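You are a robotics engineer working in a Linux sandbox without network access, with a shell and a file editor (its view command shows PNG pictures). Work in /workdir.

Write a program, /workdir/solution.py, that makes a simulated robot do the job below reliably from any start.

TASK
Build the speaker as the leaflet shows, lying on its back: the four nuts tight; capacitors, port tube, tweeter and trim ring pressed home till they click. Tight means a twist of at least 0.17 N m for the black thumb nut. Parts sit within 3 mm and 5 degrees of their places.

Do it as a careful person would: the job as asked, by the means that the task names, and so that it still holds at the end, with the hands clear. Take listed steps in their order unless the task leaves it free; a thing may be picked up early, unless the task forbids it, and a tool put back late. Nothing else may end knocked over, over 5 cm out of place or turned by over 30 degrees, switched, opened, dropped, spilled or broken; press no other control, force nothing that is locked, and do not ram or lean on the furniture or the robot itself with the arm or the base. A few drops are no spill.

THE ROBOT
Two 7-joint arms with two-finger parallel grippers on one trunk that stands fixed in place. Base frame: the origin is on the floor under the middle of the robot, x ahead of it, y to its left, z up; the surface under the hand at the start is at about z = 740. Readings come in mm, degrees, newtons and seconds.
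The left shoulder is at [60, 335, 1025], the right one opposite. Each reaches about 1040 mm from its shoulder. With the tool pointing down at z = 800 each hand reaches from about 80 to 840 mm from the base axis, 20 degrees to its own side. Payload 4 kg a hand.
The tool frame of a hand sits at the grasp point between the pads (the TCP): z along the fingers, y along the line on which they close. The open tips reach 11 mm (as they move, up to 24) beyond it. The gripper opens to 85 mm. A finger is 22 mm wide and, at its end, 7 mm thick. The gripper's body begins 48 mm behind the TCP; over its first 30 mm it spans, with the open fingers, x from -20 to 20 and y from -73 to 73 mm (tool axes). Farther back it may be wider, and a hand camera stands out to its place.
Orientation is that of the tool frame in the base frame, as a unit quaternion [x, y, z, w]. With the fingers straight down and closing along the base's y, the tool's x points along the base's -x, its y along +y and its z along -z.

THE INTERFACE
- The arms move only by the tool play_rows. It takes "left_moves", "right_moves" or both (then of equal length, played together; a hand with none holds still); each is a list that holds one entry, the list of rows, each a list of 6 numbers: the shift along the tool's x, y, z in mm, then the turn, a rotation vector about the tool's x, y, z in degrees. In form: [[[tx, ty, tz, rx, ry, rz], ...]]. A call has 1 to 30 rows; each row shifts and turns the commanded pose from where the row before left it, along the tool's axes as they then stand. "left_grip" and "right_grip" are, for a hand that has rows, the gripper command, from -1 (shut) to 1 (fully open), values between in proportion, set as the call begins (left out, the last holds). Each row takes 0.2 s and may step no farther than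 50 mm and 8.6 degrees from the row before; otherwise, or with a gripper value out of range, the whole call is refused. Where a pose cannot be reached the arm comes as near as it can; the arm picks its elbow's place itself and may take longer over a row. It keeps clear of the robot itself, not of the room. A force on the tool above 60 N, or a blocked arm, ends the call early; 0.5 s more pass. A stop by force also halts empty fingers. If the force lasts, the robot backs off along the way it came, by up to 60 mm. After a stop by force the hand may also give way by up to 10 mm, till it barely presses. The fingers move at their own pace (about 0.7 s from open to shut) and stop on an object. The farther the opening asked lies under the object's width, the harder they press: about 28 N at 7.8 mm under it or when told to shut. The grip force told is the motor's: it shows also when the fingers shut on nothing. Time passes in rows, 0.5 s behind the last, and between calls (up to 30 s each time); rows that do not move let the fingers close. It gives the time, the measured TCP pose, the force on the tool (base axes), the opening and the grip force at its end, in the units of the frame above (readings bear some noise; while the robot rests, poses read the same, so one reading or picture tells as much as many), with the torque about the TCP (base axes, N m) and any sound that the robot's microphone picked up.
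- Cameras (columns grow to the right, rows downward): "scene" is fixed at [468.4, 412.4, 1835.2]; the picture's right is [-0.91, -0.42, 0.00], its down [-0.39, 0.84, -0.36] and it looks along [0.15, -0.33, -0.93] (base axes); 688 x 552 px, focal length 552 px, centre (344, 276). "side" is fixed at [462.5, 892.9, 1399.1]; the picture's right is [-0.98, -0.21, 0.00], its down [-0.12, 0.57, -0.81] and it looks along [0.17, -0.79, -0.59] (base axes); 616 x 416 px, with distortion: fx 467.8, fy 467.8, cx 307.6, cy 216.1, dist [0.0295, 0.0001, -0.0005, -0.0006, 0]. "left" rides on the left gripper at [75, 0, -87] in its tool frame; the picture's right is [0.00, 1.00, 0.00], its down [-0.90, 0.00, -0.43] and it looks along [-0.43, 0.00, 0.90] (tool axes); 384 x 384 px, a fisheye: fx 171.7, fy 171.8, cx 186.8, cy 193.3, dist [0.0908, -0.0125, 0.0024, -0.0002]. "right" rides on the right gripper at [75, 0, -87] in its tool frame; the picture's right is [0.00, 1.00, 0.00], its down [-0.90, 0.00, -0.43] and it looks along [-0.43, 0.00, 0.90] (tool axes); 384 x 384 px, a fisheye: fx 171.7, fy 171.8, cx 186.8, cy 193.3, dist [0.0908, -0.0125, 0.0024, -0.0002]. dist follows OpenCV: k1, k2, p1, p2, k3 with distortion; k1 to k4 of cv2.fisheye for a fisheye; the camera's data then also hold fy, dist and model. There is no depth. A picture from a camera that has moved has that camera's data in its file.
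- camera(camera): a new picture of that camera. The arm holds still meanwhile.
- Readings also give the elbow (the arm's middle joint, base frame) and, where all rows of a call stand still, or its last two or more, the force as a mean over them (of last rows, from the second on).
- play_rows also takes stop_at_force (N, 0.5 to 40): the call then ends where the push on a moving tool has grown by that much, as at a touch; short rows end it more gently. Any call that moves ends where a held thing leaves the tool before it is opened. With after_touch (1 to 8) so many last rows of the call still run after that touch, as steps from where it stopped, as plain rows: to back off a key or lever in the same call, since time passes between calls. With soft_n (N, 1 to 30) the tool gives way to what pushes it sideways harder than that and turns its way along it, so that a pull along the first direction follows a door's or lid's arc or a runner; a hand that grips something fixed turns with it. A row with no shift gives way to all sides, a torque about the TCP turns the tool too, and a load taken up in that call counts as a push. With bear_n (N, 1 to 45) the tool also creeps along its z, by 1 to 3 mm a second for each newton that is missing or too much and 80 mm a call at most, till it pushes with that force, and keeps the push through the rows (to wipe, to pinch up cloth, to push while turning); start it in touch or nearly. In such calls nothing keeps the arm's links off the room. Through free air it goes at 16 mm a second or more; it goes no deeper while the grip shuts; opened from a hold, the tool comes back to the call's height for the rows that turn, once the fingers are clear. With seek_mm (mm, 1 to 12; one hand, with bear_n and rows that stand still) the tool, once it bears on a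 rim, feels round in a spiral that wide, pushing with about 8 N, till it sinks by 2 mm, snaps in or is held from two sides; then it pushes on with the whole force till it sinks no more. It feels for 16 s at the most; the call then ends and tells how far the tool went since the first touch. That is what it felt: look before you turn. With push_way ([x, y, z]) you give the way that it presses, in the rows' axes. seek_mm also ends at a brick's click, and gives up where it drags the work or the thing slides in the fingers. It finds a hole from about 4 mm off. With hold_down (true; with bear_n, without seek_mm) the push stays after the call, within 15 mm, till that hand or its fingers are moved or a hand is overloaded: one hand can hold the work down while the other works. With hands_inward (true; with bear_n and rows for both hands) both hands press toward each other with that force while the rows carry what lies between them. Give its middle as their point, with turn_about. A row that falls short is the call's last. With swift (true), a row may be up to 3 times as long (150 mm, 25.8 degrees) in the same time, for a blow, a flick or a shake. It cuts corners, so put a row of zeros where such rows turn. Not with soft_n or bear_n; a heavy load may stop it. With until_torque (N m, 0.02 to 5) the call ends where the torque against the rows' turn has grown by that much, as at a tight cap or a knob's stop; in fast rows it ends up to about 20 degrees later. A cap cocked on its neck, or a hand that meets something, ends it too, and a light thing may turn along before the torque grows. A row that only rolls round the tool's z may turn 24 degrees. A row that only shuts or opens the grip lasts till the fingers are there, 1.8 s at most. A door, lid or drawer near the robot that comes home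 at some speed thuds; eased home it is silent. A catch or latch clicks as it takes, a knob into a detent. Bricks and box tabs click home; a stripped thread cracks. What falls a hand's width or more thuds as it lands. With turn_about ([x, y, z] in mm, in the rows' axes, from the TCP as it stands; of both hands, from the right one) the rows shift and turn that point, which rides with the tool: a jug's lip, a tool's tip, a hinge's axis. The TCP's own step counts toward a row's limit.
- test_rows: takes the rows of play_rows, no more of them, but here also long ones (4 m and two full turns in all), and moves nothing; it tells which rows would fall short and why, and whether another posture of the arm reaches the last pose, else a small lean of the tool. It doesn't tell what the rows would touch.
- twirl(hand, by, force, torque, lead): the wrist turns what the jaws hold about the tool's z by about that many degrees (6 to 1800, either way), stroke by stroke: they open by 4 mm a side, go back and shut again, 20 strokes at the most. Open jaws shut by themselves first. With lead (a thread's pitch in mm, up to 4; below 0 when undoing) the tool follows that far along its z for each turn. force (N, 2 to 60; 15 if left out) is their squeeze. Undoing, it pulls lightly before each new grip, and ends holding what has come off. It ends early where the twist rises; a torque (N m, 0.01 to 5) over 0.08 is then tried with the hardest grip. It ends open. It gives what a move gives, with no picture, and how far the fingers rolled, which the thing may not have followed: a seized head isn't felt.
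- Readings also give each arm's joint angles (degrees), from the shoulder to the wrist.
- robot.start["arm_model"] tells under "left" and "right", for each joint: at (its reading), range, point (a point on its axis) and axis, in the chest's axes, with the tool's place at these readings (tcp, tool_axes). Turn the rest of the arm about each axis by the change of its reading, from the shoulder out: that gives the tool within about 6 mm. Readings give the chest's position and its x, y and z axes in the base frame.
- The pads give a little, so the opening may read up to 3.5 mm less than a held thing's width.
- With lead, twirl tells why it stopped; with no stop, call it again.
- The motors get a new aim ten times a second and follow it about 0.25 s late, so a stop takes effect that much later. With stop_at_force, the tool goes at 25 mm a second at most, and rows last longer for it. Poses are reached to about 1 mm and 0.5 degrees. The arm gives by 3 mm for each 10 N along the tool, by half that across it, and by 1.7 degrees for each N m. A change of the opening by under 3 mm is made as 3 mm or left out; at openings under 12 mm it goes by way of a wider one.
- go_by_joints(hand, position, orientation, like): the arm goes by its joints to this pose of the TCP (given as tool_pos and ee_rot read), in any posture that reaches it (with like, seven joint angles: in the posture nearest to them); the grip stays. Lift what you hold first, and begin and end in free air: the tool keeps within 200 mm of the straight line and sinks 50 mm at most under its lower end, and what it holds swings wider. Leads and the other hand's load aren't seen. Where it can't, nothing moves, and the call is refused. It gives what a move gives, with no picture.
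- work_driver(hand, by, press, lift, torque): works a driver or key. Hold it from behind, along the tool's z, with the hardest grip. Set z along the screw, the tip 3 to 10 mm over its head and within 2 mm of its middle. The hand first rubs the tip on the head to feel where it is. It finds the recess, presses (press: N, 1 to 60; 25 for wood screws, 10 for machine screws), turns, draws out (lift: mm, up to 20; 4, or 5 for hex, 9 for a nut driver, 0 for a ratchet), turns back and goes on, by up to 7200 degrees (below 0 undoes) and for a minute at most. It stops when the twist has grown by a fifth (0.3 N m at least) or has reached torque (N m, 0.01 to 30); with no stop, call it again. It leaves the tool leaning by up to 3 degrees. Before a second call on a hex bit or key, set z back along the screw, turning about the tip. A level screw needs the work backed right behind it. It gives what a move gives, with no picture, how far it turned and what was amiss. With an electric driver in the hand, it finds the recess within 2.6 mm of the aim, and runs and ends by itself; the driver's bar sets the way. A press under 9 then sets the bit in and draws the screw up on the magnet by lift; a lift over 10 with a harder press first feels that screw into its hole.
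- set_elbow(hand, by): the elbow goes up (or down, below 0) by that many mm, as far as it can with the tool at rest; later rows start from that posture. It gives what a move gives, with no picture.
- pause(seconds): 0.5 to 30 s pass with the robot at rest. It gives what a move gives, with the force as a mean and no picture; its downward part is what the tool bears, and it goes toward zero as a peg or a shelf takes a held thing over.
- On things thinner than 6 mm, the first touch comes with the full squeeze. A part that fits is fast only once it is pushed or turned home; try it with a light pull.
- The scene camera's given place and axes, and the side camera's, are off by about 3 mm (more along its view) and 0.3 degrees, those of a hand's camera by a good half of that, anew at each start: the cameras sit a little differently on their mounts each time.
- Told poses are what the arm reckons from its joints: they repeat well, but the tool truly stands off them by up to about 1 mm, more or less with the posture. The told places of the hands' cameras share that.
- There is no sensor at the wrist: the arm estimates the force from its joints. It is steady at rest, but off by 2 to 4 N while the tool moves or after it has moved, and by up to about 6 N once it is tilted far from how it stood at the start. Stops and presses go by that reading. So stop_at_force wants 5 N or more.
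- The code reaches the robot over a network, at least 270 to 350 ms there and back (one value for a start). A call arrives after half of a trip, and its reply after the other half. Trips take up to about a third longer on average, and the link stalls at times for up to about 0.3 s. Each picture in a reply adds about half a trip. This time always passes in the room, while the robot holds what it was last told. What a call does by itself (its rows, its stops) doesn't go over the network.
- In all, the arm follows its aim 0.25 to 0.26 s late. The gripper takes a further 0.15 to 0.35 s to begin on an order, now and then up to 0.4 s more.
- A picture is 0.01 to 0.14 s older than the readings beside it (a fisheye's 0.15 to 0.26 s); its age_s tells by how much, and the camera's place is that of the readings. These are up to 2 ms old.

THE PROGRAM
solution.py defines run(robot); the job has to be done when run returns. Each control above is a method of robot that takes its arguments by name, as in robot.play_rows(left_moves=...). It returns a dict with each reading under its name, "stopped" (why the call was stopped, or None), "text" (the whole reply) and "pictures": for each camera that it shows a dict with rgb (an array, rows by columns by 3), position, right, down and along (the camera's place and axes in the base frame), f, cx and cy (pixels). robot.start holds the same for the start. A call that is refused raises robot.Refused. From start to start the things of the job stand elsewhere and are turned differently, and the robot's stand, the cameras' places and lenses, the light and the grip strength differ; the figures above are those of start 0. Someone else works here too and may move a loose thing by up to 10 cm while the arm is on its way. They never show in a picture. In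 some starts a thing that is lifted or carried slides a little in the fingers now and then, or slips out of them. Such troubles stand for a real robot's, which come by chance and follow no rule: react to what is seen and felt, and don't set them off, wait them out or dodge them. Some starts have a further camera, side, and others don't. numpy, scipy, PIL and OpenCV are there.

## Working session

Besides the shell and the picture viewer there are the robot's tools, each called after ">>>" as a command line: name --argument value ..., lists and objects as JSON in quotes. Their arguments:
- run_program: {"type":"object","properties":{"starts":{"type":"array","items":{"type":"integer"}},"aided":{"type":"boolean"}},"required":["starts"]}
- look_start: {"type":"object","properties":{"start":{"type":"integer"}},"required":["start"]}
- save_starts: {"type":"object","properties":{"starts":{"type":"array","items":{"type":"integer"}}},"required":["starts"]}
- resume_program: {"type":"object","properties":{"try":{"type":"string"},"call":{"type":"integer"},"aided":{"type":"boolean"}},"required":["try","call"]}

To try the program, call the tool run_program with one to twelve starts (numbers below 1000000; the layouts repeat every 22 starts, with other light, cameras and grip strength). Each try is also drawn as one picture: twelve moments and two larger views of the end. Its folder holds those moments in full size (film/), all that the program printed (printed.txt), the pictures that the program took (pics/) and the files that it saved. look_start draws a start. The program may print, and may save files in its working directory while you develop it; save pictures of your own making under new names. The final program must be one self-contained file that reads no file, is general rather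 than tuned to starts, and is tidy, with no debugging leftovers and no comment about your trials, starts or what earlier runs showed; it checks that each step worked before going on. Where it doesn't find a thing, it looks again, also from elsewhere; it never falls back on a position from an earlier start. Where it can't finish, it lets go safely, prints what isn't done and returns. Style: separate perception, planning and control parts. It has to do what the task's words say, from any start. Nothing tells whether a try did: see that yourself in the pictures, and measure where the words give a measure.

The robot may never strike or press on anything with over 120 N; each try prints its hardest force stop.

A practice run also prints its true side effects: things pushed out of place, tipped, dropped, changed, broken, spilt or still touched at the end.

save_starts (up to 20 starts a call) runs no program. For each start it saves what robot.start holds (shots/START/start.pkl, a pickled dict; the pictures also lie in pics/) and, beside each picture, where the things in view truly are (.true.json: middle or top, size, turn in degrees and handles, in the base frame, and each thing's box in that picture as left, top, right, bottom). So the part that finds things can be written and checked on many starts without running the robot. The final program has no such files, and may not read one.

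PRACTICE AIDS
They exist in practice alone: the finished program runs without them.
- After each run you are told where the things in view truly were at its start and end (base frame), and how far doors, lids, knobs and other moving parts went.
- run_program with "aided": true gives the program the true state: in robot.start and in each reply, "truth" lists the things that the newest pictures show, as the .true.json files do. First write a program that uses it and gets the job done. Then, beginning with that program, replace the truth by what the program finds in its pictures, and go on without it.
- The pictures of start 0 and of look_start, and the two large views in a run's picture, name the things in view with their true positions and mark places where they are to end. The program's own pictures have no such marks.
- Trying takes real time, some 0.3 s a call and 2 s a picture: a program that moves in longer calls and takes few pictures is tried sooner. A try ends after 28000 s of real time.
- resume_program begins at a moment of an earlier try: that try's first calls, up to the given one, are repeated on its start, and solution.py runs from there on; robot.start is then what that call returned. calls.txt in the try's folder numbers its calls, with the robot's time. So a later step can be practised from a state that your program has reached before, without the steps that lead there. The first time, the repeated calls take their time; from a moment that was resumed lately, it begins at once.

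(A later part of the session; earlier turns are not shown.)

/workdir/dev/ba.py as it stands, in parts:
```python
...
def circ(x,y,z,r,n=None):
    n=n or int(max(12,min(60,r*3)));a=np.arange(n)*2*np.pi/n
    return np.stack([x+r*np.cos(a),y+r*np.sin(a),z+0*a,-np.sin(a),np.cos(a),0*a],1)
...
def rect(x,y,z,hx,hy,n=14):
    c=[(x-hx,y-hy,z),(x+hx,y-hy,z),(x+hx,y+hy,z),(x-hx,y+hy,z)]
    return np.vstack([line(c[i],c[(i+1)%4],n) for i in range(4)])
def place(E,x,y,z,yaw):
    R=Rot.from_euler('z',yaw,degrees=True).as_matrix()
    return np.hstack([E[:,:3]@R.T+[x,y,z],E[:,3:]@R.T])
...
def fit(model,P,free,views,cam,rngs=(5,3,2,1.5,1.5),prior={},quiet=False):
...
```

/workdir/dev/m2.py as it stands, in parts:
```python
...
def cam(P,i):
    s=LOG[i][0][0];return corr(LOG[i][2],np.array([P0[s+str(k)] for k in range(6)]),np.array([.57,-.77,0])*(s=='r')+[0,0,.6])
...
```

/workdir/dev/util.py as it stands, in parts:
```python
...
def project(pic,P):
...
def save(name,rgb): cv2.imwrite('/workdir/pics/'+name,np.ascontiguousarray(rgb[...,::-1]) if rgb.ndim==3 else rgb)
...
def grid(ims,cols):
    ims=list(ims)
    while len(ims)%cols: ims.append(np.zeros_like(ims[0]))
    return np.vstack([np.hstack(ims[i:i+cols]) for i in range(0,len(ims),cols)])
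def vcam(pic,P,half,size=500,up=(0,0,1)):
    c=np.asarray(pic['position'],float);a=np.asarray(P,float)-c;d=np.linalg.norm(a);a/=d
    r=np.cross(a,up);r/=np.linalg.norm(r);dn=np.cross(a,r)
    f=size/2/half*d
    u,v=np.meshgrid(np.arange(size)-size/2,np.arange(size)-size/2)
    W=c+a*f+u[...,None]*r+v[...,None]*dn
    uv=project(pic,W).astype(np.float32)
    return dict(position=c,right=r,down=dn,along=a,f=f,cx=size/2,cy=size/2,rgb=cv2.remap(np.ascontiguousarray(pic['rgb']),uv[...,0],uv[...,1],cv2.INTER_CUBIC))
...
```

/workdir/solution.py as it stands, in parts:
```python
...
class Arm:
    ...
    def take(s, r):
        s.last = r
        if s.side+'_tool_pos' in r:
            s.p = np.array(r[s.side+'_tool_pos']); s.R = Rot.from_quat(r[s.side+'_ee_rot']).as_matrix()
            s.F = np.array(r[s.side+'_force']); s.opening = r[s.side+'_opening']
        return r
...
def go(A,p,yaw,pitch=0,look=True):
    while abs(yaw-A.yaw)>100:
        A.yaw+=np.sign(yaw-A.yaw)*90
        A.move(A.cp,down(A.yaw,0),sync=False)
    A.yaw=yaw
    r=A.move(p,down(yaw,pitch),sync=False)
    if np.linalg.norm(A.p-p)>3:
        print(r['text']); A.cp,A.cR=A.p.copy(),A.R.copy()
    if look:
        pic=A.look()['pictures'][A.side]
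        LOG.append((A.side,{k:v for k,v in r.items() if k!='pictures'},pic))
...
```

View /workdir/pics/a.png

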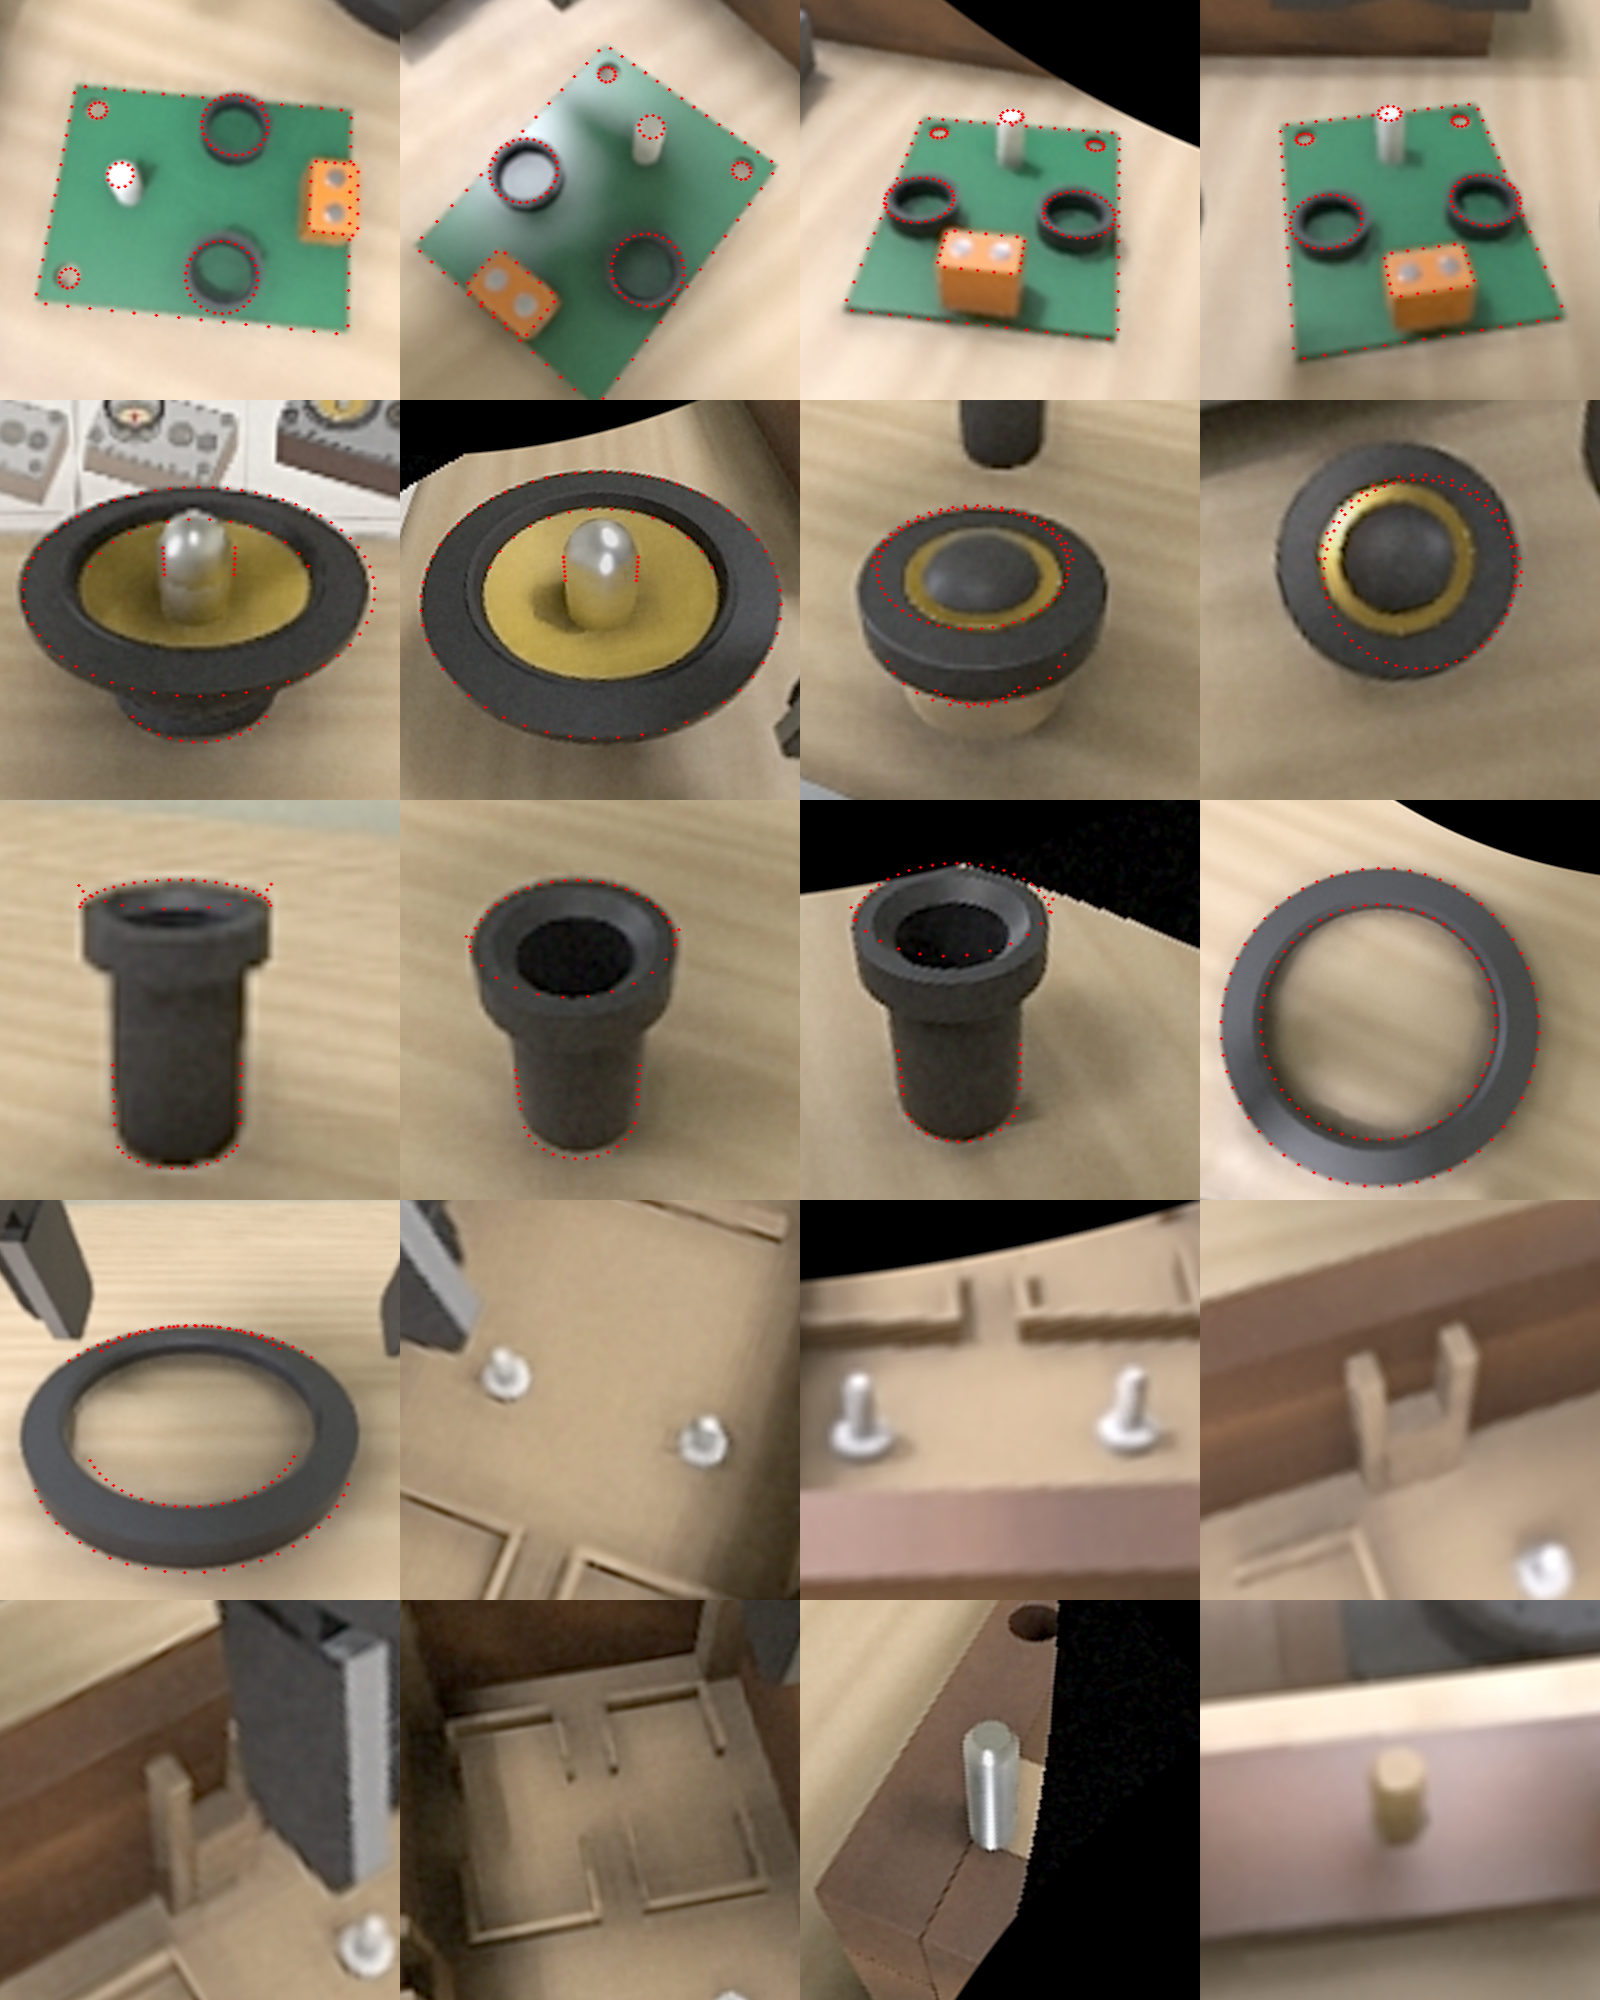

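```bash
cd /workdir/dev; cat > m3.py <<'E'
from m2 import *
C=np.array([639.67,45.02,740]);RC=Rot.from_euler('z',-89.66,degrees=True).as_matrix()
def plane(pic,o,u,v,half,size=400,step=5,g=.6):
    s=(np.arange(size)-size/2)*2*half/size;U,V=np.meshgrid(s,-s)
    uv=project(pic,np.array(o,float)+U[...,None]*np.array(u)+V[...,None]*np.array(v)).astype(np.float32)
    im=gam(cv2.remap(np.ascontiguousarray(pic['rgb']),uv[...,0],uv[...,1],cv2.INTER_CUBIC),g)
    for a in range(-30,31):
        for b in range(-30,31):
            x,y=int(round(size/2+a*step*size/2/half)),int(round(size/2-b*step*size/2/half))
            if 0<=x<size and 0<=y<size: cv2.circle(im,(x,y),1 if (a%2==0 and b%2==0) else 0,(0,255,255) if a*b==0 else (255,0,0),-1)
    return im
def vert(i,x,y,z,half):
    p=cam(0,i);d=np.array([x,y,0])-p['position'];d[2]=0;d/=np.linalg.norm(d)
    return plane(p,(x,y,z),np.cross(d,[0,0,1]),(0,0,1),half)
def tri(obs):
    A=np.zeros((3,3));b=np.zeros(3)
    for i,at,h,u,v in obs:
        c=vcam(cam(0,i),at,h,400);d=c['along']*c['f']+c['right']*(u-200)+c['down']*(v-200);d/=np.linalg.norm(d)
        M=np.eye(3)-np.outer(d,d);A+=M;b+=M@c['position']
    return (RC.T@(np.linalg.solve(A,b)-C)).round(1)
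if __name__=='__main__':
  a=(47,(640,23,760),50);b=(55,(640,23,760),40);c=(23,(700,45,790),40);d=(47,(700,45,790),40)
  print('peg base',tri([(*a,105,178),(*b,328,226)]),tri([(*a,303,242),(*b,62,233)]))
  print('peg tip',tri([(*a,99,154),(*b,333,172)]),tri([(*a,307,222),(*b,58,180)]))
  print('slot top',tri([(*c,163,162),(*d,168,170)]))
  def pegs(P,i):
    return place(np.vstack([circ(P['x'],s*P['y'],P['z'],P['r']) for s in (-1,1)]),*C,-89.66)
  fit(pegs,dict(x=22,y=27,z=14,r=5.5),['x','y','z','r'],[5,6,7,9,23,24,25,26,27,46,47,48],cam,(2,1.5,1.5,1))
  def ledge(P,i):
    return place(rect(P['x'],0,P['z'],P['a'],P['b']),*C,-89.66)
  fit(ledge,dict(x=90,z=14,a=4,b=30),['x','z','a','b'],[5,6,9,23,24,25,26,27,46,47,48],cam,(2,1.5,1.5,1))
  def floor(P,i):
    return place(rect(0,0,P['z'],115,65),*C,-89.66)
  fit(floor,dict(z=10),['z'],[5,26,46,47],cam,(2,1.5,1.5,1))
  X,Y,Z=RC.T
  ims=[vert(17,879.4,425.7,770,40),vert(17,781,384,760,40),vert(16,829.9,198.4,780,60),vert(55,*(C+RC@[22,27,0])[:2],760,20),
   plane(cam(0,5),C+RC@[0,57,55],X,Y,25),plane(cam(0,23),C+RC@[0,57,55],X,Y,25),plane(cam(0,47),C+RC@[0,57,55],X,Y,25),plane(cam(0,46),C+RC@[0,55,40],X,Z,30),
   plane(cam(0,6),C+RC@[-55,0,16],X,Y,60),plane(cam(0,47),C+RC@[-55,0,16],X,Y,60),vert(16,*(C+RC@[-113,63,0])[:2],825,20),vert(58,522.3,-224,760,25)]
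  save('a.png',grid(ims,4))
E
python3 m3.py
```

```text
peg base [22.2 26.5 12.7] [ 22.6 -27.5  13.2]
peg tip [22.7 26.7 26.4] [ 22.9 -27.2  26.5]
slot top [-5.7 62.9 64. ]
n 401 med res 0.249 {'x': 22.85, 'y': 27.07, 'z': 12.48, 'r': 5.88}
n 543 med res 0.297 {'x': 91.48, 'z': 10.16, 'a': 4.34, 'b': 29.84}
n 150 med res 0.176 {'z': 8.94}
```

View /workdir/pics/a.png

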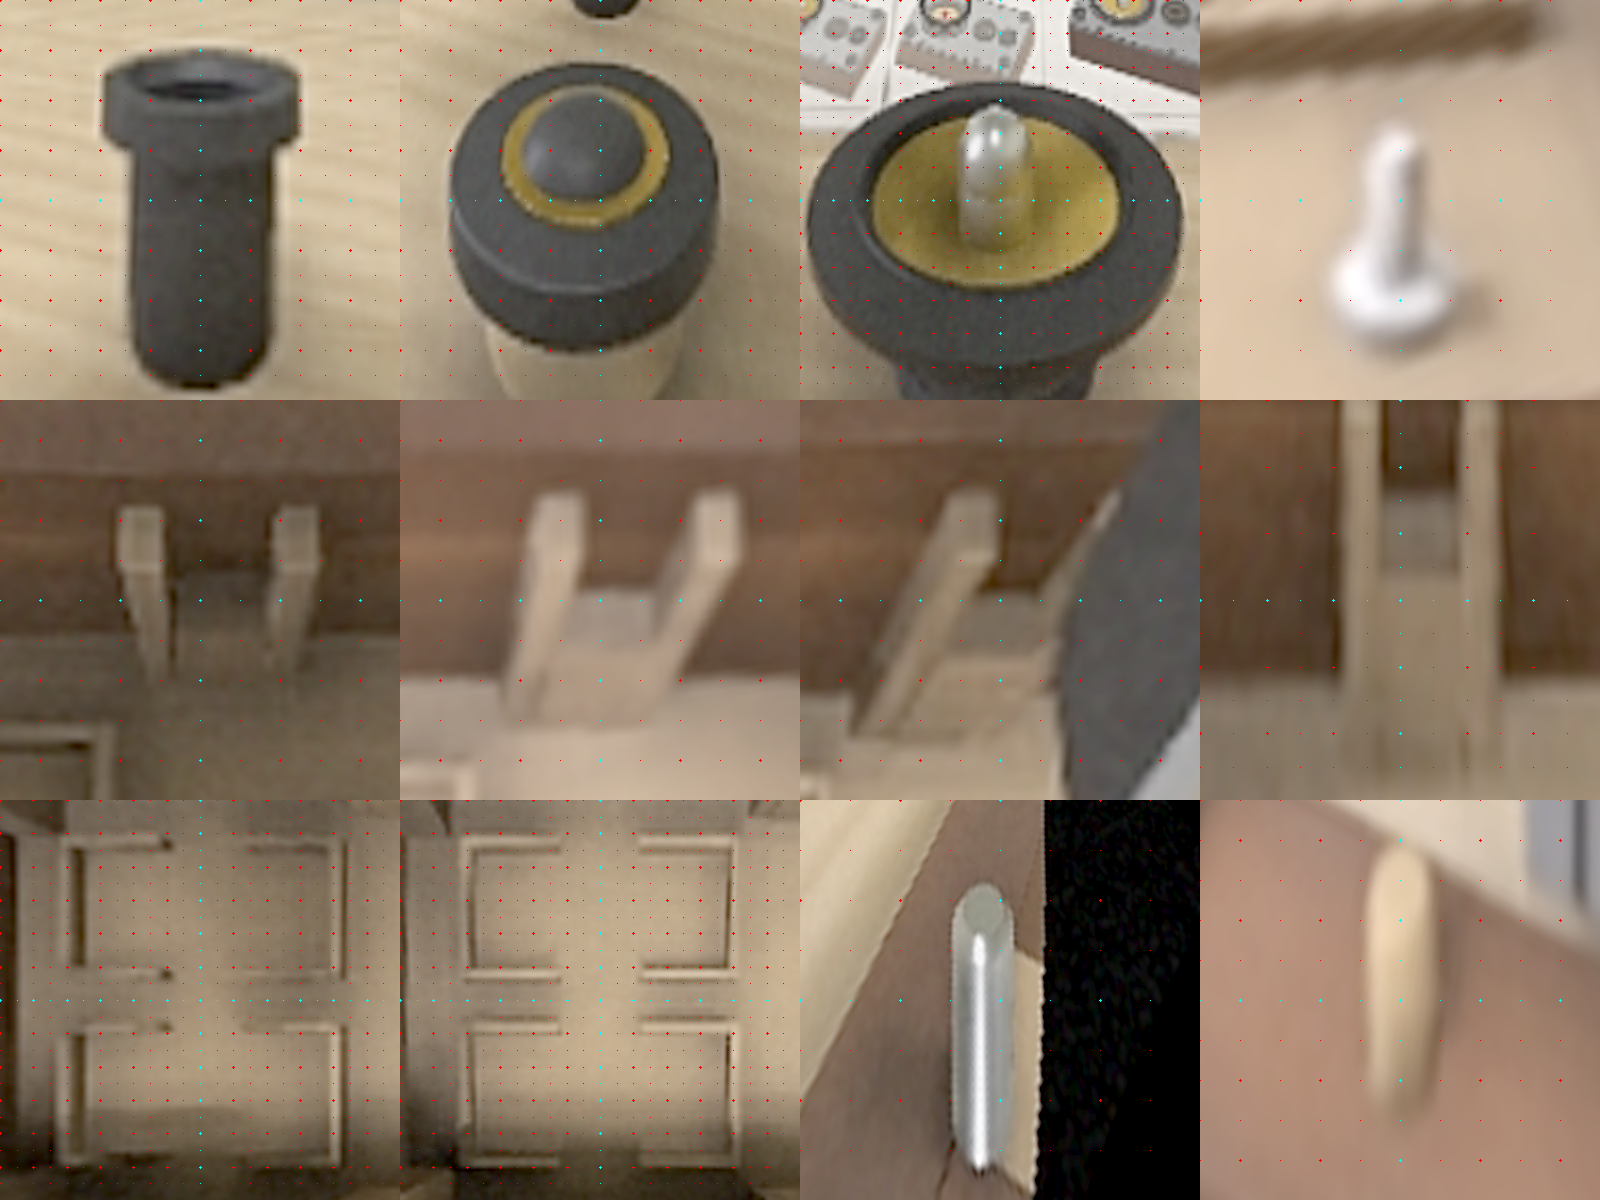

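```bash
cd /workdir; cat > dev/base.py <<'E'
import numpy as np, cv2, pickle
from scipy.spatial.transform import Rotation as Rot
def Rz(a): return Rot.from_euler('z',a,degrees=True).as_matrix()
def ori(h, lean=0.0, roll=0.0):
    return Rz(h) @ np.diag([1.,-1,-1]) @ Rot.from_euler('x', roll, degrees=True).as_matrix() @ Rot.from_euler('y', lean, degrees=True).as_matrix()
def tip(w): return 11+np.sqrt(57.15**2-(w/2-5.7)**2)-43.9
def wrap(a): return (a+180)%360-180
LOG=[]
STD=('clock','left_','right_','chest','left joints','right joints')
class Arm:
    def __init__(s, robot, side):
        s.robot, s.side = robot, side; s.sh=np.array([60,335 if side=='left' else -335,1025.])
        s.take(robot.start if side+'_tool_pos' in robot.start else robot.pause(seconds=.5)); s.sync()
    def sync(s): s.cp, s.cR = s.p.copy(), s.R.copy()
    def take(s, r):
        s.last = r
        s.p = np.array(r[s.side+'_tool_pos']); s.R = Rot.from_quat(r[s.side+'_ee_rot']).as_matrix()
        s.F = np.array(r[s.side+'_force']); s.opening = r[s.side+'_opening']
        ex={k:v for k,v in r.items() if not k.startswith(STD) and k not in('text','pictures','truth') and v is not None}
        if ex: print('   >>',ex)
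        return r
    def split(s,p,R):
        h=np.degrees(np.arctan2(R[0,1],-R[1,1])); w=p-310*R[:,2]-s.sh; az=np.degrees(np.arctan2(w[1],w[0]))
        return az+wrap(h-az), Rot.from_matrix(ori(h).T@R).as_rotvec()
    def rows(s, p, R, step):
        p=np.array(p,float);h0,v0=s.split(s.cp,s.cR);h1,v1=s.split(p,R)
        n = int(max(1, np.ceil(np.linalg.norm(p-s.cp)/step), np.ceil((abs(h1-h0)+np.degrees(np.linalg.norm(v1-v0)))/8.3)))
        out=[]; Rc=s.cR
        for i in range(1,n+1):
            Rn=ori(h0+(h1-h0)*i/n)@Rot.from_rotvec(v0+(v1-v0)*i/n).as_matrix()
            out.append([*map(float,Rc.T@(p-s.cp)/n), *map(float,Rot.from_matrix(Rc.T@Rn).as_rotvec(degrees=True))]); Rc=Rn
        s.cp, s.cR = p, R
        return out
    def play(s, rows, grip=None, **kw):
        for i in range(0,len(rows),30):
            a = {s.side+'_moves':[rows[i:i+30]]}
            if grip is not None: a[s.side+'_grip']=grip/42.5-1
            r = s.take(s.robot.play_rows(**a, **kw))
            if r['stopped']: break
        return r
    def say(s,t):
        r=s.last
        print(s.side[0],t,'at',s.p,'err',np.round(s.p-s.cp,1),np.round(Rot.from_matrix(s.R@s.cR.T).as_rotvec(degrees=True),1),'F',s.F,'T',r[s.side+'_torque'],'w',s.opening,r[s.side+'_grasp_force'],'t',r['clock'])
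    def move(s, p, R=None, step=45, grip=None, say=None, **kw):
        R = s.cR if R is None else R
        r = s.play(s.rows(p,R,step), grip, **kw)
        if say or kw or np.linalg.norm(s.p-s.cp)>2: s.say(say or 'move')
        if r['stopped'] or (np.linalg.norm(s.p-s.cp)>12): s.sync()
        elif not kw and not say and np.linalg.norm(s.F)<5: s.cp=s.cp+.4*(s.p-s.cp)
        return r
    def dz(s,d,**kw): return s.move(s.cp+[0,0,d],**kw)
    def grip(s, w):
        r=s.play([[0]*6], w); s.say('grip %g'%w); return r
    def bear(s,n,rows=8,**kw):
        r=s.play([[0]*6]*rows,bear_n=n,push_way=[float(v) for v in s.cR.T@[0,0,-1]],**kw); s.say('bear %g'%n); s.sync(); return r
    def look(s,name=''):
        r = s.robot.camera(camera=s.side);LOG.append((s.side,name,r['pictures'][s.side],s.p,s.R,s.opening)); pickle.dump(LOG,open('log.pkl','wb')); return r
    def over(s,p,R,z=900,grip=None):
        if s.cp[2]<z-5: s.move([*s.cp[:2],z])
        s.move([p[0],p[1],max(z,p[2])],R,grip=grip)
        if p[2]<z: s.move(p,R)
def tcp(pt,R,w,back=0): return np.array(pt,float)-R[:,2]*(tip(w)-back)
OR=np.array([.57,-.77,-.6]);OL=np.array([0,0,-.6]);CY=-89.66
def cab(x,y,z): return np.array([639.67,45.02,740])+Rz(CY)@[x,y,z]
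def pick(A,pt,R,w,wo,back=0,wg=0):
    p=tcp(pt,R,w,back)+(OR if A.side=='right' else OL)
    A.over(p+[0,0,35],R,grip=wo);A.look('pre');A.move(p,R,step=8,stop_at_force=8);A.grip(wg);A.look('held');A.dz(40);A.say('lifted')
def put(A,pt,R,w,h,back=0,extra=3,f=6):
    p=tcp(pt,R,w,back)+(OR if A.side=='right' else OL)
    A.over(p+[0,0,h+10],R);A.move(p+[0,0,h],R);A.look('hover');print('want',p.round(1));A.move(p-[0,0,extra],R,step=2,stop_at_force=f)
E
cat dev/base.py - > solution.py <<'E'
def run(robot):
    L=Arm(robot,'left');R=Arm(robot,'right')
    L.move([430,420,1000],ori(-90))
    for w in (85,40,0):
        R.over([730,-60-400,775],ori(0),z=800 if w<85 else 900,grip=w);R.grip(w);R.dz(-35,step=2,stop_at_force=5);R.play([[0]*6]*3);R.say('rest');R.dz(10,say='up')
    print('BOARD')
    pick(R,np.array([686.56,-166.31,740])+Rz(-79.23)@[-22,0,4],ori(-79.23+180),7,30)
    put(R,cab(38,0,17),ori(CY+180),7,18)
    R.look('down');R.grip(20);R.dz(70);R.look('after')
    for c,s in (((709,-297),1),((727,-390),-1)):
        print('CAP')
        pick(R,[*c,751],ori(0),16,40)
        put(R,cab(68,23*s,15+11),ori(CY+90),16,12)
        R.look('down');R.bear(25);R.look('pressed');R.grip(26);R.dz(70);R.look('after')
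    print('COIL')
    pick(R,[650,-307,743],ori(0),30,50)
    put(R,cab(38,0,15+3),ori(CY+180),30,24)
    R.look('down');R.grip(38);R.dz(70);R.look('after')
    for c,a,s in (((576,-145),-83,1),((589,-258),-98,-1)):
        print('PAD')
        pick(R,[*c,757],ori(a+180,18),34,55,wg=29)
        put(R,cab(-55,27*s,9+17),ori(CY+180,18),34,20)
        R.look('down');R.dz(2);R.grip(38);R.dz(70);R.look('after')
    print('BRACE')
    pick(R,[626,-386,752],ori(1,10),12,40)
    put(R,cab(2,0,52),ori(CY+90,10),12,42)
    R.look('down');R.grip(25);R.dz(50);R.look('after')
    for c,h in zip(((523,-184),(522.4,-224),(521.8,-264),(521.2,-304)),((-75,72.5),(-75,-72.5),(50,72.5),(50,-72.5))):
        print('DOWEL')
        pick(R,[*c,764],ori(0,20),8,24)
        put(R,cab(*h,75+2),ori(35,20),8,22)
        R.look('down');R.grip(20);R.dz(30);R.look('after')
    R.over([600,20,900],ori(0));R.look('end')
    R.over([430,-420,1000],ori(90))
E
```

```text
(no output)
```

>>> run_program --starts '[0]' --aided true

```text
start 0: the program ran to its end; ended at 334 s after 229 calls; force stops 0; side effects: none; picture: runs/006_start0/film.png
truly, at the start (base frame, mm): speaker cabinet middle [640.0, 45.0, 787.0], turned -90.0 degrees; crossover board middle [686.0, -166.0, 750.0], turned -79.0 degrees; copper coil middle [650.0, -307.0, 748.0], turned -68.0 degrees; damping pad middle [576.0, -145.0, 752.0], turned -83.0 degrees; damping pad middle [589.0, -258.0, 752.0], turned -98.0 degrees; cross brace middle [626.0, -386.0, 755.0], turned -89.0 degrees; dowel middle [523.0, -184.0, 759.0], turned -91.0 degrees; dowel middle [522.0, -224.0, 759.0], turned -91.0 degrees; dowel middle [522.0, -264.0, 759.0], turned -91.0 degrees; speaker baffle middle [645.0,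 336.0, 760.0], turned -90.0 degrees; woofer middle [830.0, 198.0, 773.0], turned -85.0 degrees; yellow capacitor middle [709.0, -297.0, 752.0], turned -87.0 degrees; yellow capacitor middle [727.0, -390.0, 752.0], turned -84.0 degrees; black thumb nut middle [534.0, 443.0, 747.0], turned -78.0 degrees; black thumb nut middle [518.0, 369.0, 747.0], turned -93.0 degrees; black thumb nut middle [523.0, 221.0, 747.0], turned -90.0 degrees
truly, at the end (base frame, mm): speaker cabinet middle [640.0, 45.0, 787.0], turned -90.0 degrees; crossover board middle [640.0, -16.0, 763.0], turned -90.0 degrees; copper coil middle [641.0, 6.0, 764.0], turned 22.0 degrees; damping pad middle [666.0, 101.0, 761.0], turned -90.0 degrees; damping pad middle [586.0, -258.0, 752.0], turned -97.0 degrees; cross brace middle [640.0, 42.0, 795.0], turned -90.0 degrees; dowel middle [712.0, 121.0, 810.0], turned -49.0 degrees; dowel middle [567.0, 131.0, 819.0], turned 0.0 degrees; dowel middle [816.0, -57.0, 744.0], turned -9.0 degrees; dowel middle [534.0, -99.0, 744.0], turned -131.0 degrees; speaker baffle middle [645.0, 336.0, 760.0], turned -90.0 degrees; woofer middle [830.0, 198.0, 773.0], turned -85.0 degrees; yellow capacitor middle [642.0, -33.0, 764.0], turned -119.0 degrees; yellow capacitor middle [618.0, -24.0, 768.0], turned -84.0 degrees; black thumb nut middle [534.0, 443.0, 747.0], turned -78.0 degrees; black thumb nut middle [518.0, 369.0, 747.0], turned -93.0 degrees
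 1.5 -0.   0.8] [-0.1 -0.4  0.1] F [ 2.1 -0.5  0.4] T [0.23, 0.17, 0.1] w 23.6 0.0 t 287.9
r grip 0 at [ 515.5 -264.8  786.8] err [ 1.4 -0.   0.6] [-0.1 -0.4  0.1] F [ 2.1 -0.4  0.3] T [0.22, 0.19, 0.12] w 8.0 27.8 t 289.3
r lifted at [ 515.1 -264.7  827.1] err [0.6 0.  0.6] [-0.1 -0.4  0.1] F [2.2 1.5 0.1] T [-0.15, 0.28, -0.04] w 8.0 27.8 t 290.8
r move at [707.5  -9.8 873.6] err [1.3 0.3 2.4] [ 0.3 -0.2  0.2] F [ 1.  -0.6  1.9] T [-0.06, 0.13, 0.12] w 8.0 28.1 t 295.8
want [706.2 -10.1 839.2]
   >> {'stopped': "stopped in row 6 (right hand): the force on the tool changed by as much as was asked; the commanded pose now lies on the row's line, as far along as the tool got", 'stopped in row 6 (right hand)': "the force on the tool changed by as much as was asked; the commanded pose now lies on the row's line, as far along as the tool got"}
r move at [706.6 -10.2 857.8] err [ 0.4 -0.1 21.6] [0.2 0.  0.1] F [ 1.2 -0.6  1. ] T [0.05, 0.14, 0.16] w 8.0 27.8 t 299.3
r grip 20 at [705.7 -10.5 857.9] err [-0.9 -0.3  0.1] [0. 0. 0.] F [1.1 0.3 0.4] T [-0.01, 0.0, 0.08] w 19.6 0.0 t 301.3
DOWEL
r move at [ 513.4 -305.1  786. ] err [-0.1 -0.3 -0.2] [-0.2 -0.3 -0.2] F [0.6 0.5 0.4] T [0.02, 0.01, 0.15] w 23.6 0.0 t 310.4
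r grip 0 at [ 513.4 -305.1  786.3] err [-0.1 -0.3  0.1] [-0.2 -0.3 -0.2] F [0.6 0.5 0.6] T [0.05, -0.01, 0.14] w 8.0 27.8 t 312.1
r lifted at [ 513.4 -305.   826.8] err [-0.1 -0.1  0.4] [-0.2 -0.3 -0.2] F [ 1.3  0.9 -0.1] T [-0.02, 0.04, 0.03] w 8.0 28.1 t 313.5
   >> {'stopped': 'stopped in row 7 (right hand): the held thing left the tool; the commanded pose is now the measured one', 'heard': 'thud', 'stopped in row 7 (right hand)': 'the held thing left the tool; the commanded pose is now the measured one'}
r move at [559.3 -30.9 898.3] err [ -2.  -20.   -1.7] [-0.6  0.  -2.4] F [ 0.9 -0.1  1.5] T [0.06, 0.02, 0.19] w 0.0 22.1 t 316.9
want [561.3 -10.9 839.2]
   >> {'stopped': "stopped in row 13 (right hand): the force on the tool changed by as much as was asked; the commanded pose now lies on the row's line, as far along as the tool got", 'stopped in row 13 (right hand)': "the force on the tool changed by as much as was asked; the commanded pose now lies on the row's line, as far along as the tool got"}
r move at [560.8 -10.7 841.5] err [-0.5  0.2  5.3] [-0.1 -0.1 -0.1] F [1.1 0.9 2.4] T [-0.12, 0.15, 0.34] w 0.0 22.2 t 322.8
r grip 20 at [561.  -10.6 841.7] err [0.2 0.1 0.2] [ 0.  -0.1 -0. ] F [1.6 1.  1.3] T [-0.13, 0.14, 0.24] w 19.9 0.3 t 324.6
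```

```bash
cd /workdir; cat runs/006_start0/printed.txt | sed 's/  */ /g' | cut -c1-250 | head -75
```

```text
 >> {'arm_model': {'left': {'at': [-0.63, 12.36, -28.62, 83.07, 5.83, 86.06, 152.14], 'range': [[-175.0, 175.0], [-126.0, 126.0], [-175.0, 175.0], [2.0, 145.0], [-175.0, 175.0], [-117.0, 117.0], [-175.0, 175.0]], 'point': [[60.0, 330.0, -128.4], [59.
 >> {'arm_model': {'left': {'at': [-0.63, 12.36, -28.62, 83.07, 5.83, 86.06, 152.14], 'range': [[-175.0, 175.0], [-126.0, 126.0], [-175.0, 175.0], [2.0, 145.0], [-175.0, 175.0], [-117.0, 117.0], [-175.0, 175.0]], 'point': [[60.0, 330.0, -128.4], [59.
r move at [ 730.4 -460.6 777.1] err [ 0.4 -0.6 2.1] [-0.1 -0.1 -0.3] F [ 0.8 -0.1 1.4] T [-0.02, 0.1, 0.02] w 85.1 0.2 t 9.9
r grip 85 at [ 729.5 -460.4 775.7] err [-0.7 -0.2 -0.1] [-0.1 0. -0.3] F [ 1.9 -1. 0.4] T [0.13, 0.24, 0.16] w 85.1 0.1 t 10.9
 >> {'stopped': "stopped in row 16 (right hand): the force on the tool changed by as much as was asked; the commanded pose now lies on the row's line, as far along as the tool got", 'stopped in row 16 (right hand)': "the force on the tool changed by 
r move at [ 729. -460.4 751.1] err [-1.2 -0.2 10.3] [ 0. 0. -0.3] F [ 0. -0.6 1.6] T [0.12, -0.02, 0.03] w 85.1 0.5 t 15.0
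r rest at [ 729.1 -460.4 751.2] err [0.1 0. 0.1] [-0.1 0. 0. ] F [ 0. -0.5 1.1] T [0.14, -0.04, 0.04] w 85.1 0.1 t 16.4
r up at [ 728.9 -460.1 760.3] err [-0.1 0.3 -0.8] [-0.1 0. 0. ] F [-0.7 -0.5 -0.1] T [0.1, -0.21, 0.07] w 85.1 0.2 t 17.4
r grip 40 at [ 730.6 -460.1 775.1] err [ 0.4 -0.1 0.1] [-0.1 -0.1 0.2] F [ 1.9 0.9 -0.1] T [-0.01, 0.15, 0.13] w 40.5 0.1 t 23.6
 >> {'stopped': "stopped in row 9 (right hand): the force on the tool changed by as much as was asked; the commanded pose now lies on the row's line, as far along as the tool got", 'stopped in row 9 (right hand)': "the force on the tool changed by as
r move at [ 730.5 -460.1 762.7] err [ 0.3 -0.1 22.7] [0. 0. 0.2] F [2.4 0.3 2. ] T [-0.05, 0.38, 0.22] w 40.5 0.2 t 26.3
r rest at [ 730.6 -460.1 762.7] err [0.1 0. 0. ] [-0.1 -0.1 -0. ] F [2.6 0.3 1.4] T [-0.07, 0.36, 0.23] w 40.5 0.1 t 27.8
r up at [ 729.8 -460.1 771.9] err [-0.7 0. -0.8] [-0.1 -0.1 -0. ] F [ 1.1 -0.1 0.3] T [0.18, 0.14, 0.17] w 40.5 0.1 t 28.8
r grip 0 at [ 730.2 -459.6 775.7] err [0.2 0.2 0.5] [-0.1 -0.1 0.2] F [ 0.2 1.2 -0.8] T [-0.2, 0.01, 0.02] w 0.0 19.2 t 34.8
 >> {'stopped': "stopped in row 9 (right hand): the force on the tool changed by as much as was asked; the commanded pose now lies on the row's line, as far along as the tool got", 'stopped in row 9 (right hand)': "the force on the tool changed by as
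r move at [ 730.5 -459.7 764.1] err [ 0.5 0.1 23.9] [-0.1 0. 0.2] F [-0.4 -1.1 1.9] T [0.14, -0.14, 0.13] w 0.0 19.8 t 37.5
r rest at [ 730.7 -459.8 764.1] err [ 0.2 -0.1 0. ] [0. 0. 0.] F [ 0.1 -1.1 1.3] T [0.13, -0.14, 0.16] w 0.0 19.8 t 38.9
r up at [ 729.9 -459.8 772.9] err [-0.6 -0.1 -1.2] [0. 0. 0.] F [ 1.3 -1.1 0. ] T [0.21, 0.17, 0.09] w 0.0 19.5 t 40.0
BOARD
r move at [ 683.1 -145.3 767.5] err [ 0.1 0.2 -0.1] [ 0.2 0. -0.2] F [ 1.8 -0.8 0.7] T [0.07, 0.17, 0.25] w 30.0 0.1 t 49.8
r grip 0 at [ 683.1 -145.3 767.7] err [0.1 0.2 0.1] [ 0.2 0. -0.2] F [ 1.8 -0.8 0.8] T [0.08, 0.15, 0.25] w 8.0 27.5 t 51.4
r lifted at [ 683.4 -145.2 807.8] err [0.2 0.2 0.1] [ 0.1 -0.1 -0.2] F [ 0.2 -2.1 1.5] T [0.37, -0.06, 0.12] w 8.0 27.4 t 53.1
want [640.5 6.3 780.6]
r move at [640.2 6.5 780.7] err [-0.3 0.2 3.1] [ 0. 0. -0.4] F [ 0.2 -0.6 5.6] T [-0.02, 0.22, 0.19] w 8.0 27.3 t 63.8
r grip 20 at [640.2 6.4 780.7] err [-0.3 0.1 3.1] [ 0. 0. -0.4] F [2.1 0.4 1. ] T [0.02, 0.12, 0.14] w 19.6 0.1 t 66.2
CAP
r move at [ 708.5 -298.6 774. ] err [-1.1 -0.8 -0.6] [ 0.2 0.3 -0.2] F [1.5 1. 1. ] T [-0.1, 0.22, 0.25] w 40.9 0.1 t 77.9
r grip 0 at [ 708.8 -298.3 774.3] err [-0.8 -0.5 -0.3] [ 0.5 -0.2 -0.2] F [1.2 0.1 1.6] T [0.07, 0.13, 0.23] w 16.0 27.6 t 79.6
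r lifted at [ 708.9 -298.7 814.9] err [-0.4 -0.6 0.2] [ 0.2 -0.1 -0.2] F [-0.1 -0.8 1.6] T [0.14, -0.03, 0.12] w 16.0 27.4 t 81.2
want [663.6 -23.6 789.6]
 >> {'stopped': "stopped in row 5 (right hand): the force on the tool changed by as much as was asked; the commanded pose now lies on the row's line, as far along as the tool got", 'stopped in row 5 (right hand)': "the force on the tool changed by as
r move at [664.1 -23.3 797.8] err [ 0.5 0.3 11.2] [0.2 0. 0. ] F [0.9 0.2 2.5] T [-0.01, 0.1, 0.11] w 16.0 28.1 t 89.3
r bear 25 at [665.3 -22.1 796.7] err [ 1.2 1.2 -1.1] [ 0.1 -0.7 -0. ] F [-7.5 -3.6 24.2] T [-0.08, 0.2, 0.04] w 16.0 27.7 t 92.3
r grip 26 at [664.9 -22.1 797.1] err [-0.4 0. 0.4] [0. 0. 0.] F [ 0.5 -0.7 -0.9] T [0.14, -0.03, 0.09] w 25.6 0.1 t 95.3
r move at [664.3 -23.6 847.1] err [ -1. -1.5 -19.6] [-0.1 0.5 0. ] F [ 0.2 1.6 -0.8] T [-0.14, -0.01, 0.16] w 25.6 0.0 t 96.6
CAP
r move at [ 726.2 -391.2 774.1] err [-1.4 -0.4 -0.5] [-0.1 0.2 0. ] F [ 0.2 -0.5 1.6] T [0.14, 0.0, 0.16] w 40.5 0.2 t 105.0
r grip 0 at [ 726.3 -391.2 774.5] err [-1.3 -0.4 -0.1] [-0.1 0.2 0. ] F [ 0.3 -0.4 1.8] T [0.16, 0.01, 0.19] w 16.0 27.4 t 106.6
r lifted at [ 726. -391. 813.6] err [-0.9 -0.1 -0.6] [-0.1 0.3 0. ] F [ 0.1 -1.3 0.4] T [0.28, -0.14, 0.13] w 16.0 27.5 t 108.2
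r move at [619.8 -24.2 899.3] err [ 2.2 -0.3 -0.7] [-0.3 0.2 -0.5] F [ 0.7 -1.3 0.4] T [0.07, -0.02, 0.07] w 16.0 28.0 t 112.2
want [617.6 -23.9 789.6]
 >> {'stopped': "stopped in row 6 (right hand): the force on the tool changed by as much as was asked; the commanded pose now lies on the row's line, as far along as the tool got", 'stopped in row 6 (right hand)': "the force on the tool changed by as
r move at [618.4 -23.1 796.6] err [ 0.8 0.8 10. ] [-0.1 0.2 -0.3] F [1.1 0.1 2.3] T [-0.02, 0.12, 0.1] w 16.0 28.1 t 117.0
 >> {'heard': 'snap'}
r bear 25 at [619. -22.3 789.8] err [ 0.6 0.8 -6.8] [ 0.2 -0.5 -0.1] F [-5.9 -5.1 25.4] T [0.01, 0.21, 0.09] w 16.0 27.8 t 119.9
r grip 26 at [619.7 -22.4 789.2] err [ 0.7 -0.1 -0.6] [-0.1 0. -0. ] F [ 0.6 -1.4 0.7] T [0.2, 0.07, 0.04] w 25.6 0.1 t 122.3
r move at [618. -23.2 842.5] err [ -1. -0.9 -17.3] [-0.3 0.5 -0. ] F [-0.2 0.5 0.1] T [-0.11, -0.07, 0.18] w 25.6 0.1 t 123.5
COIL
r move at [ 650.4 -308. 765.3] err [-0.2 -0.2 -0.6] [-0.1 0.2 0.1] F [2.2 0. 0.5] T [0.02, 0.22, 0.18] w 49.6 0.1 t 131.7
r grip 0 at [ 650.4 -308.1 765.8] err [-0.2 -0.3 -0.1] [-0.1 0.2 0.1] F [2.4 0. 0.7] T [-0.01, 0.25, 0.18] w 31.5 27.7 t 134.1
r lifted at [ 650. -308.2 804.8] err [-0.3 -0.3 -0.7] [0. 0.2 0.1] F [2.1 1. 0.3] T [-0.13, 0.23, 0.18] w 31.5 28.1 t 135.7
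want [640.5 6.3 780.9]
r move at [640.5 7. 781.7] err [0. 0.7 3.8] [-0.1 -0.1 0.3] F [-1.4 -2. 3.2] T [0.14, -0.19, 0.18] w 31.5 27.3 t 146.7
r grip 38 at [639.7 6.6 779. ] err [-0.8 0.3 1.1] [-0.1 -0.1 0.3] F [ 0.7 -1.7 1.4] T [0.18, -0.08, 0.11] w 37.6 0.0 t 148.8
PAD
r move at [ 577.6 -152.2 778. ] err [ 0.2 0.7 -0.4] [0.1 0. 0.1] F [ 0.2 -0.3 0. ] T [-0.02, 0.02, 0.26] w 55.7 0.0 t 157.6
r grip 29 at [ 577.8 -152.6 778.6] err [0.4 0.3 0.2] [0.1 0. 0.1] F [ 0.1 -0.4 0.7] T [0.0, 0.0, 0.22] w 29.3 2.2 t 159.2
r lifted at [ 578.1 -152.6 818. ] err [ 0.4 0.2 -0.2] [0.1 0. 0.1] F [ 0.7 0.4 -0.1] T [-0.12, 0.0, 0.13] w 29.3 1.0 t 161.5
want [667. 92.3 787.4]
 >> {'stopped': "stopped in row 8 (right hand): the force on the tool changed by as much as was asked; the commanded pose now lies on the row's line, as far along as the tool got", 'stopped in row 8 (right hand)': "the force on the tool changed by as
r move at [666.5 93.1 799. ] err [-0.5 0.8 14.6] [ 0.1 -0.2 0.1] F [-1.6 -0.3 0.9] T [-0.11, -0.3, 0.15] w 29.3 1.3 t 170.6
r grip 38 at [666.4 93.4 801.1] err [-0.1 0.1 0. ] [-0. 0.2 0. ] F [-0.1 -0.7 0.1] T [0.05, -0.13, 0.11] w 38.4 0.0 t 173.5
PAD
r move at [ 588.3 -266.2 778.2] err [-0.3 -0.4 -0.2] [-0.3 0.4 0.2] F [-0.8 0. 1.8] T [-0.13, -0.17, 0.15] w 55.3 0.1 t 183.2
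r grip 29 at [ 588.2 -266.2 778.5] err [-0.4 -0.4 0.1] [-0.3 0.4 0.2] F [-1. -0.1 2.3] T [-0.12, -0.14, 0.16] w 30.0 2.2 t 184.6
 >> {'stopped': 'stopped in row 1 (right hand): the held thing left the tool; the commanded pose is now the measured one', 'stopped in row 1 (right hand)': 'the held thing left the tool; the commanded pose is now the measured one'}
r lifted at [ 588.7 -266.3 819.3] err [0. 0. 0.] [0. 0. 0.] F [ 0.1 -1.2 0.9] T [0.11, -0.09, 0.16] w 28.9 0.0 t 186.1
r move at [614.2 90.8 901.2] err [ 1.2 -1.1 1.2] [ 0.2 -0.2 -0.1] F [1.2 0. 0.8] T [-0.04, 0.09, 0.23] w 28.9 0.1 t 190.5
want [613. 91.9 787.4]
 >> {'stopped': "stopped in row 8 (right hand): the force on the tool changed by as much as was asked; the commanded pose now lies on the row's line, as far along as the tool got", 'stopped in row 8 (right hand)': "the force on the tool changed by as
r move at [613.3 92.1 799. ] err [ 0.3 0.2 14.6] [ 0.1 -0. -0.1] F [0.5 0.9 1.5] T [-0.11, 0.1, 0.31] w 28.9 0.0 t 196.5
r grip 38 at [613.2 92.3 801.4] err [-0.1 0.1 0.2] [ 0.2 -0.2 -0. ] F [1.4 0.6 0. ] T [-0.07, 0.18, 0.24] w 38.0 0.2 t 199.3
BRACE
r move at [ 622.7 -386.6 774.9] err [ 0.3 0.2 -0.4] [ 0.1 -0.2 0. ] F [0.9 0.1 0.4] T [0.0, -0.04, 0.19] w 40.9 0.1 t 209.4
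r grip 0 at [ 622.7 -386.5 775.5] err [0.3 0.3 0.2] [ 0.1 -0.2 0. ] F [ 0.7 -0.3 0.4] T [0.06, -0.15, 0.12] w 12.0 28.0 t 211.0
```

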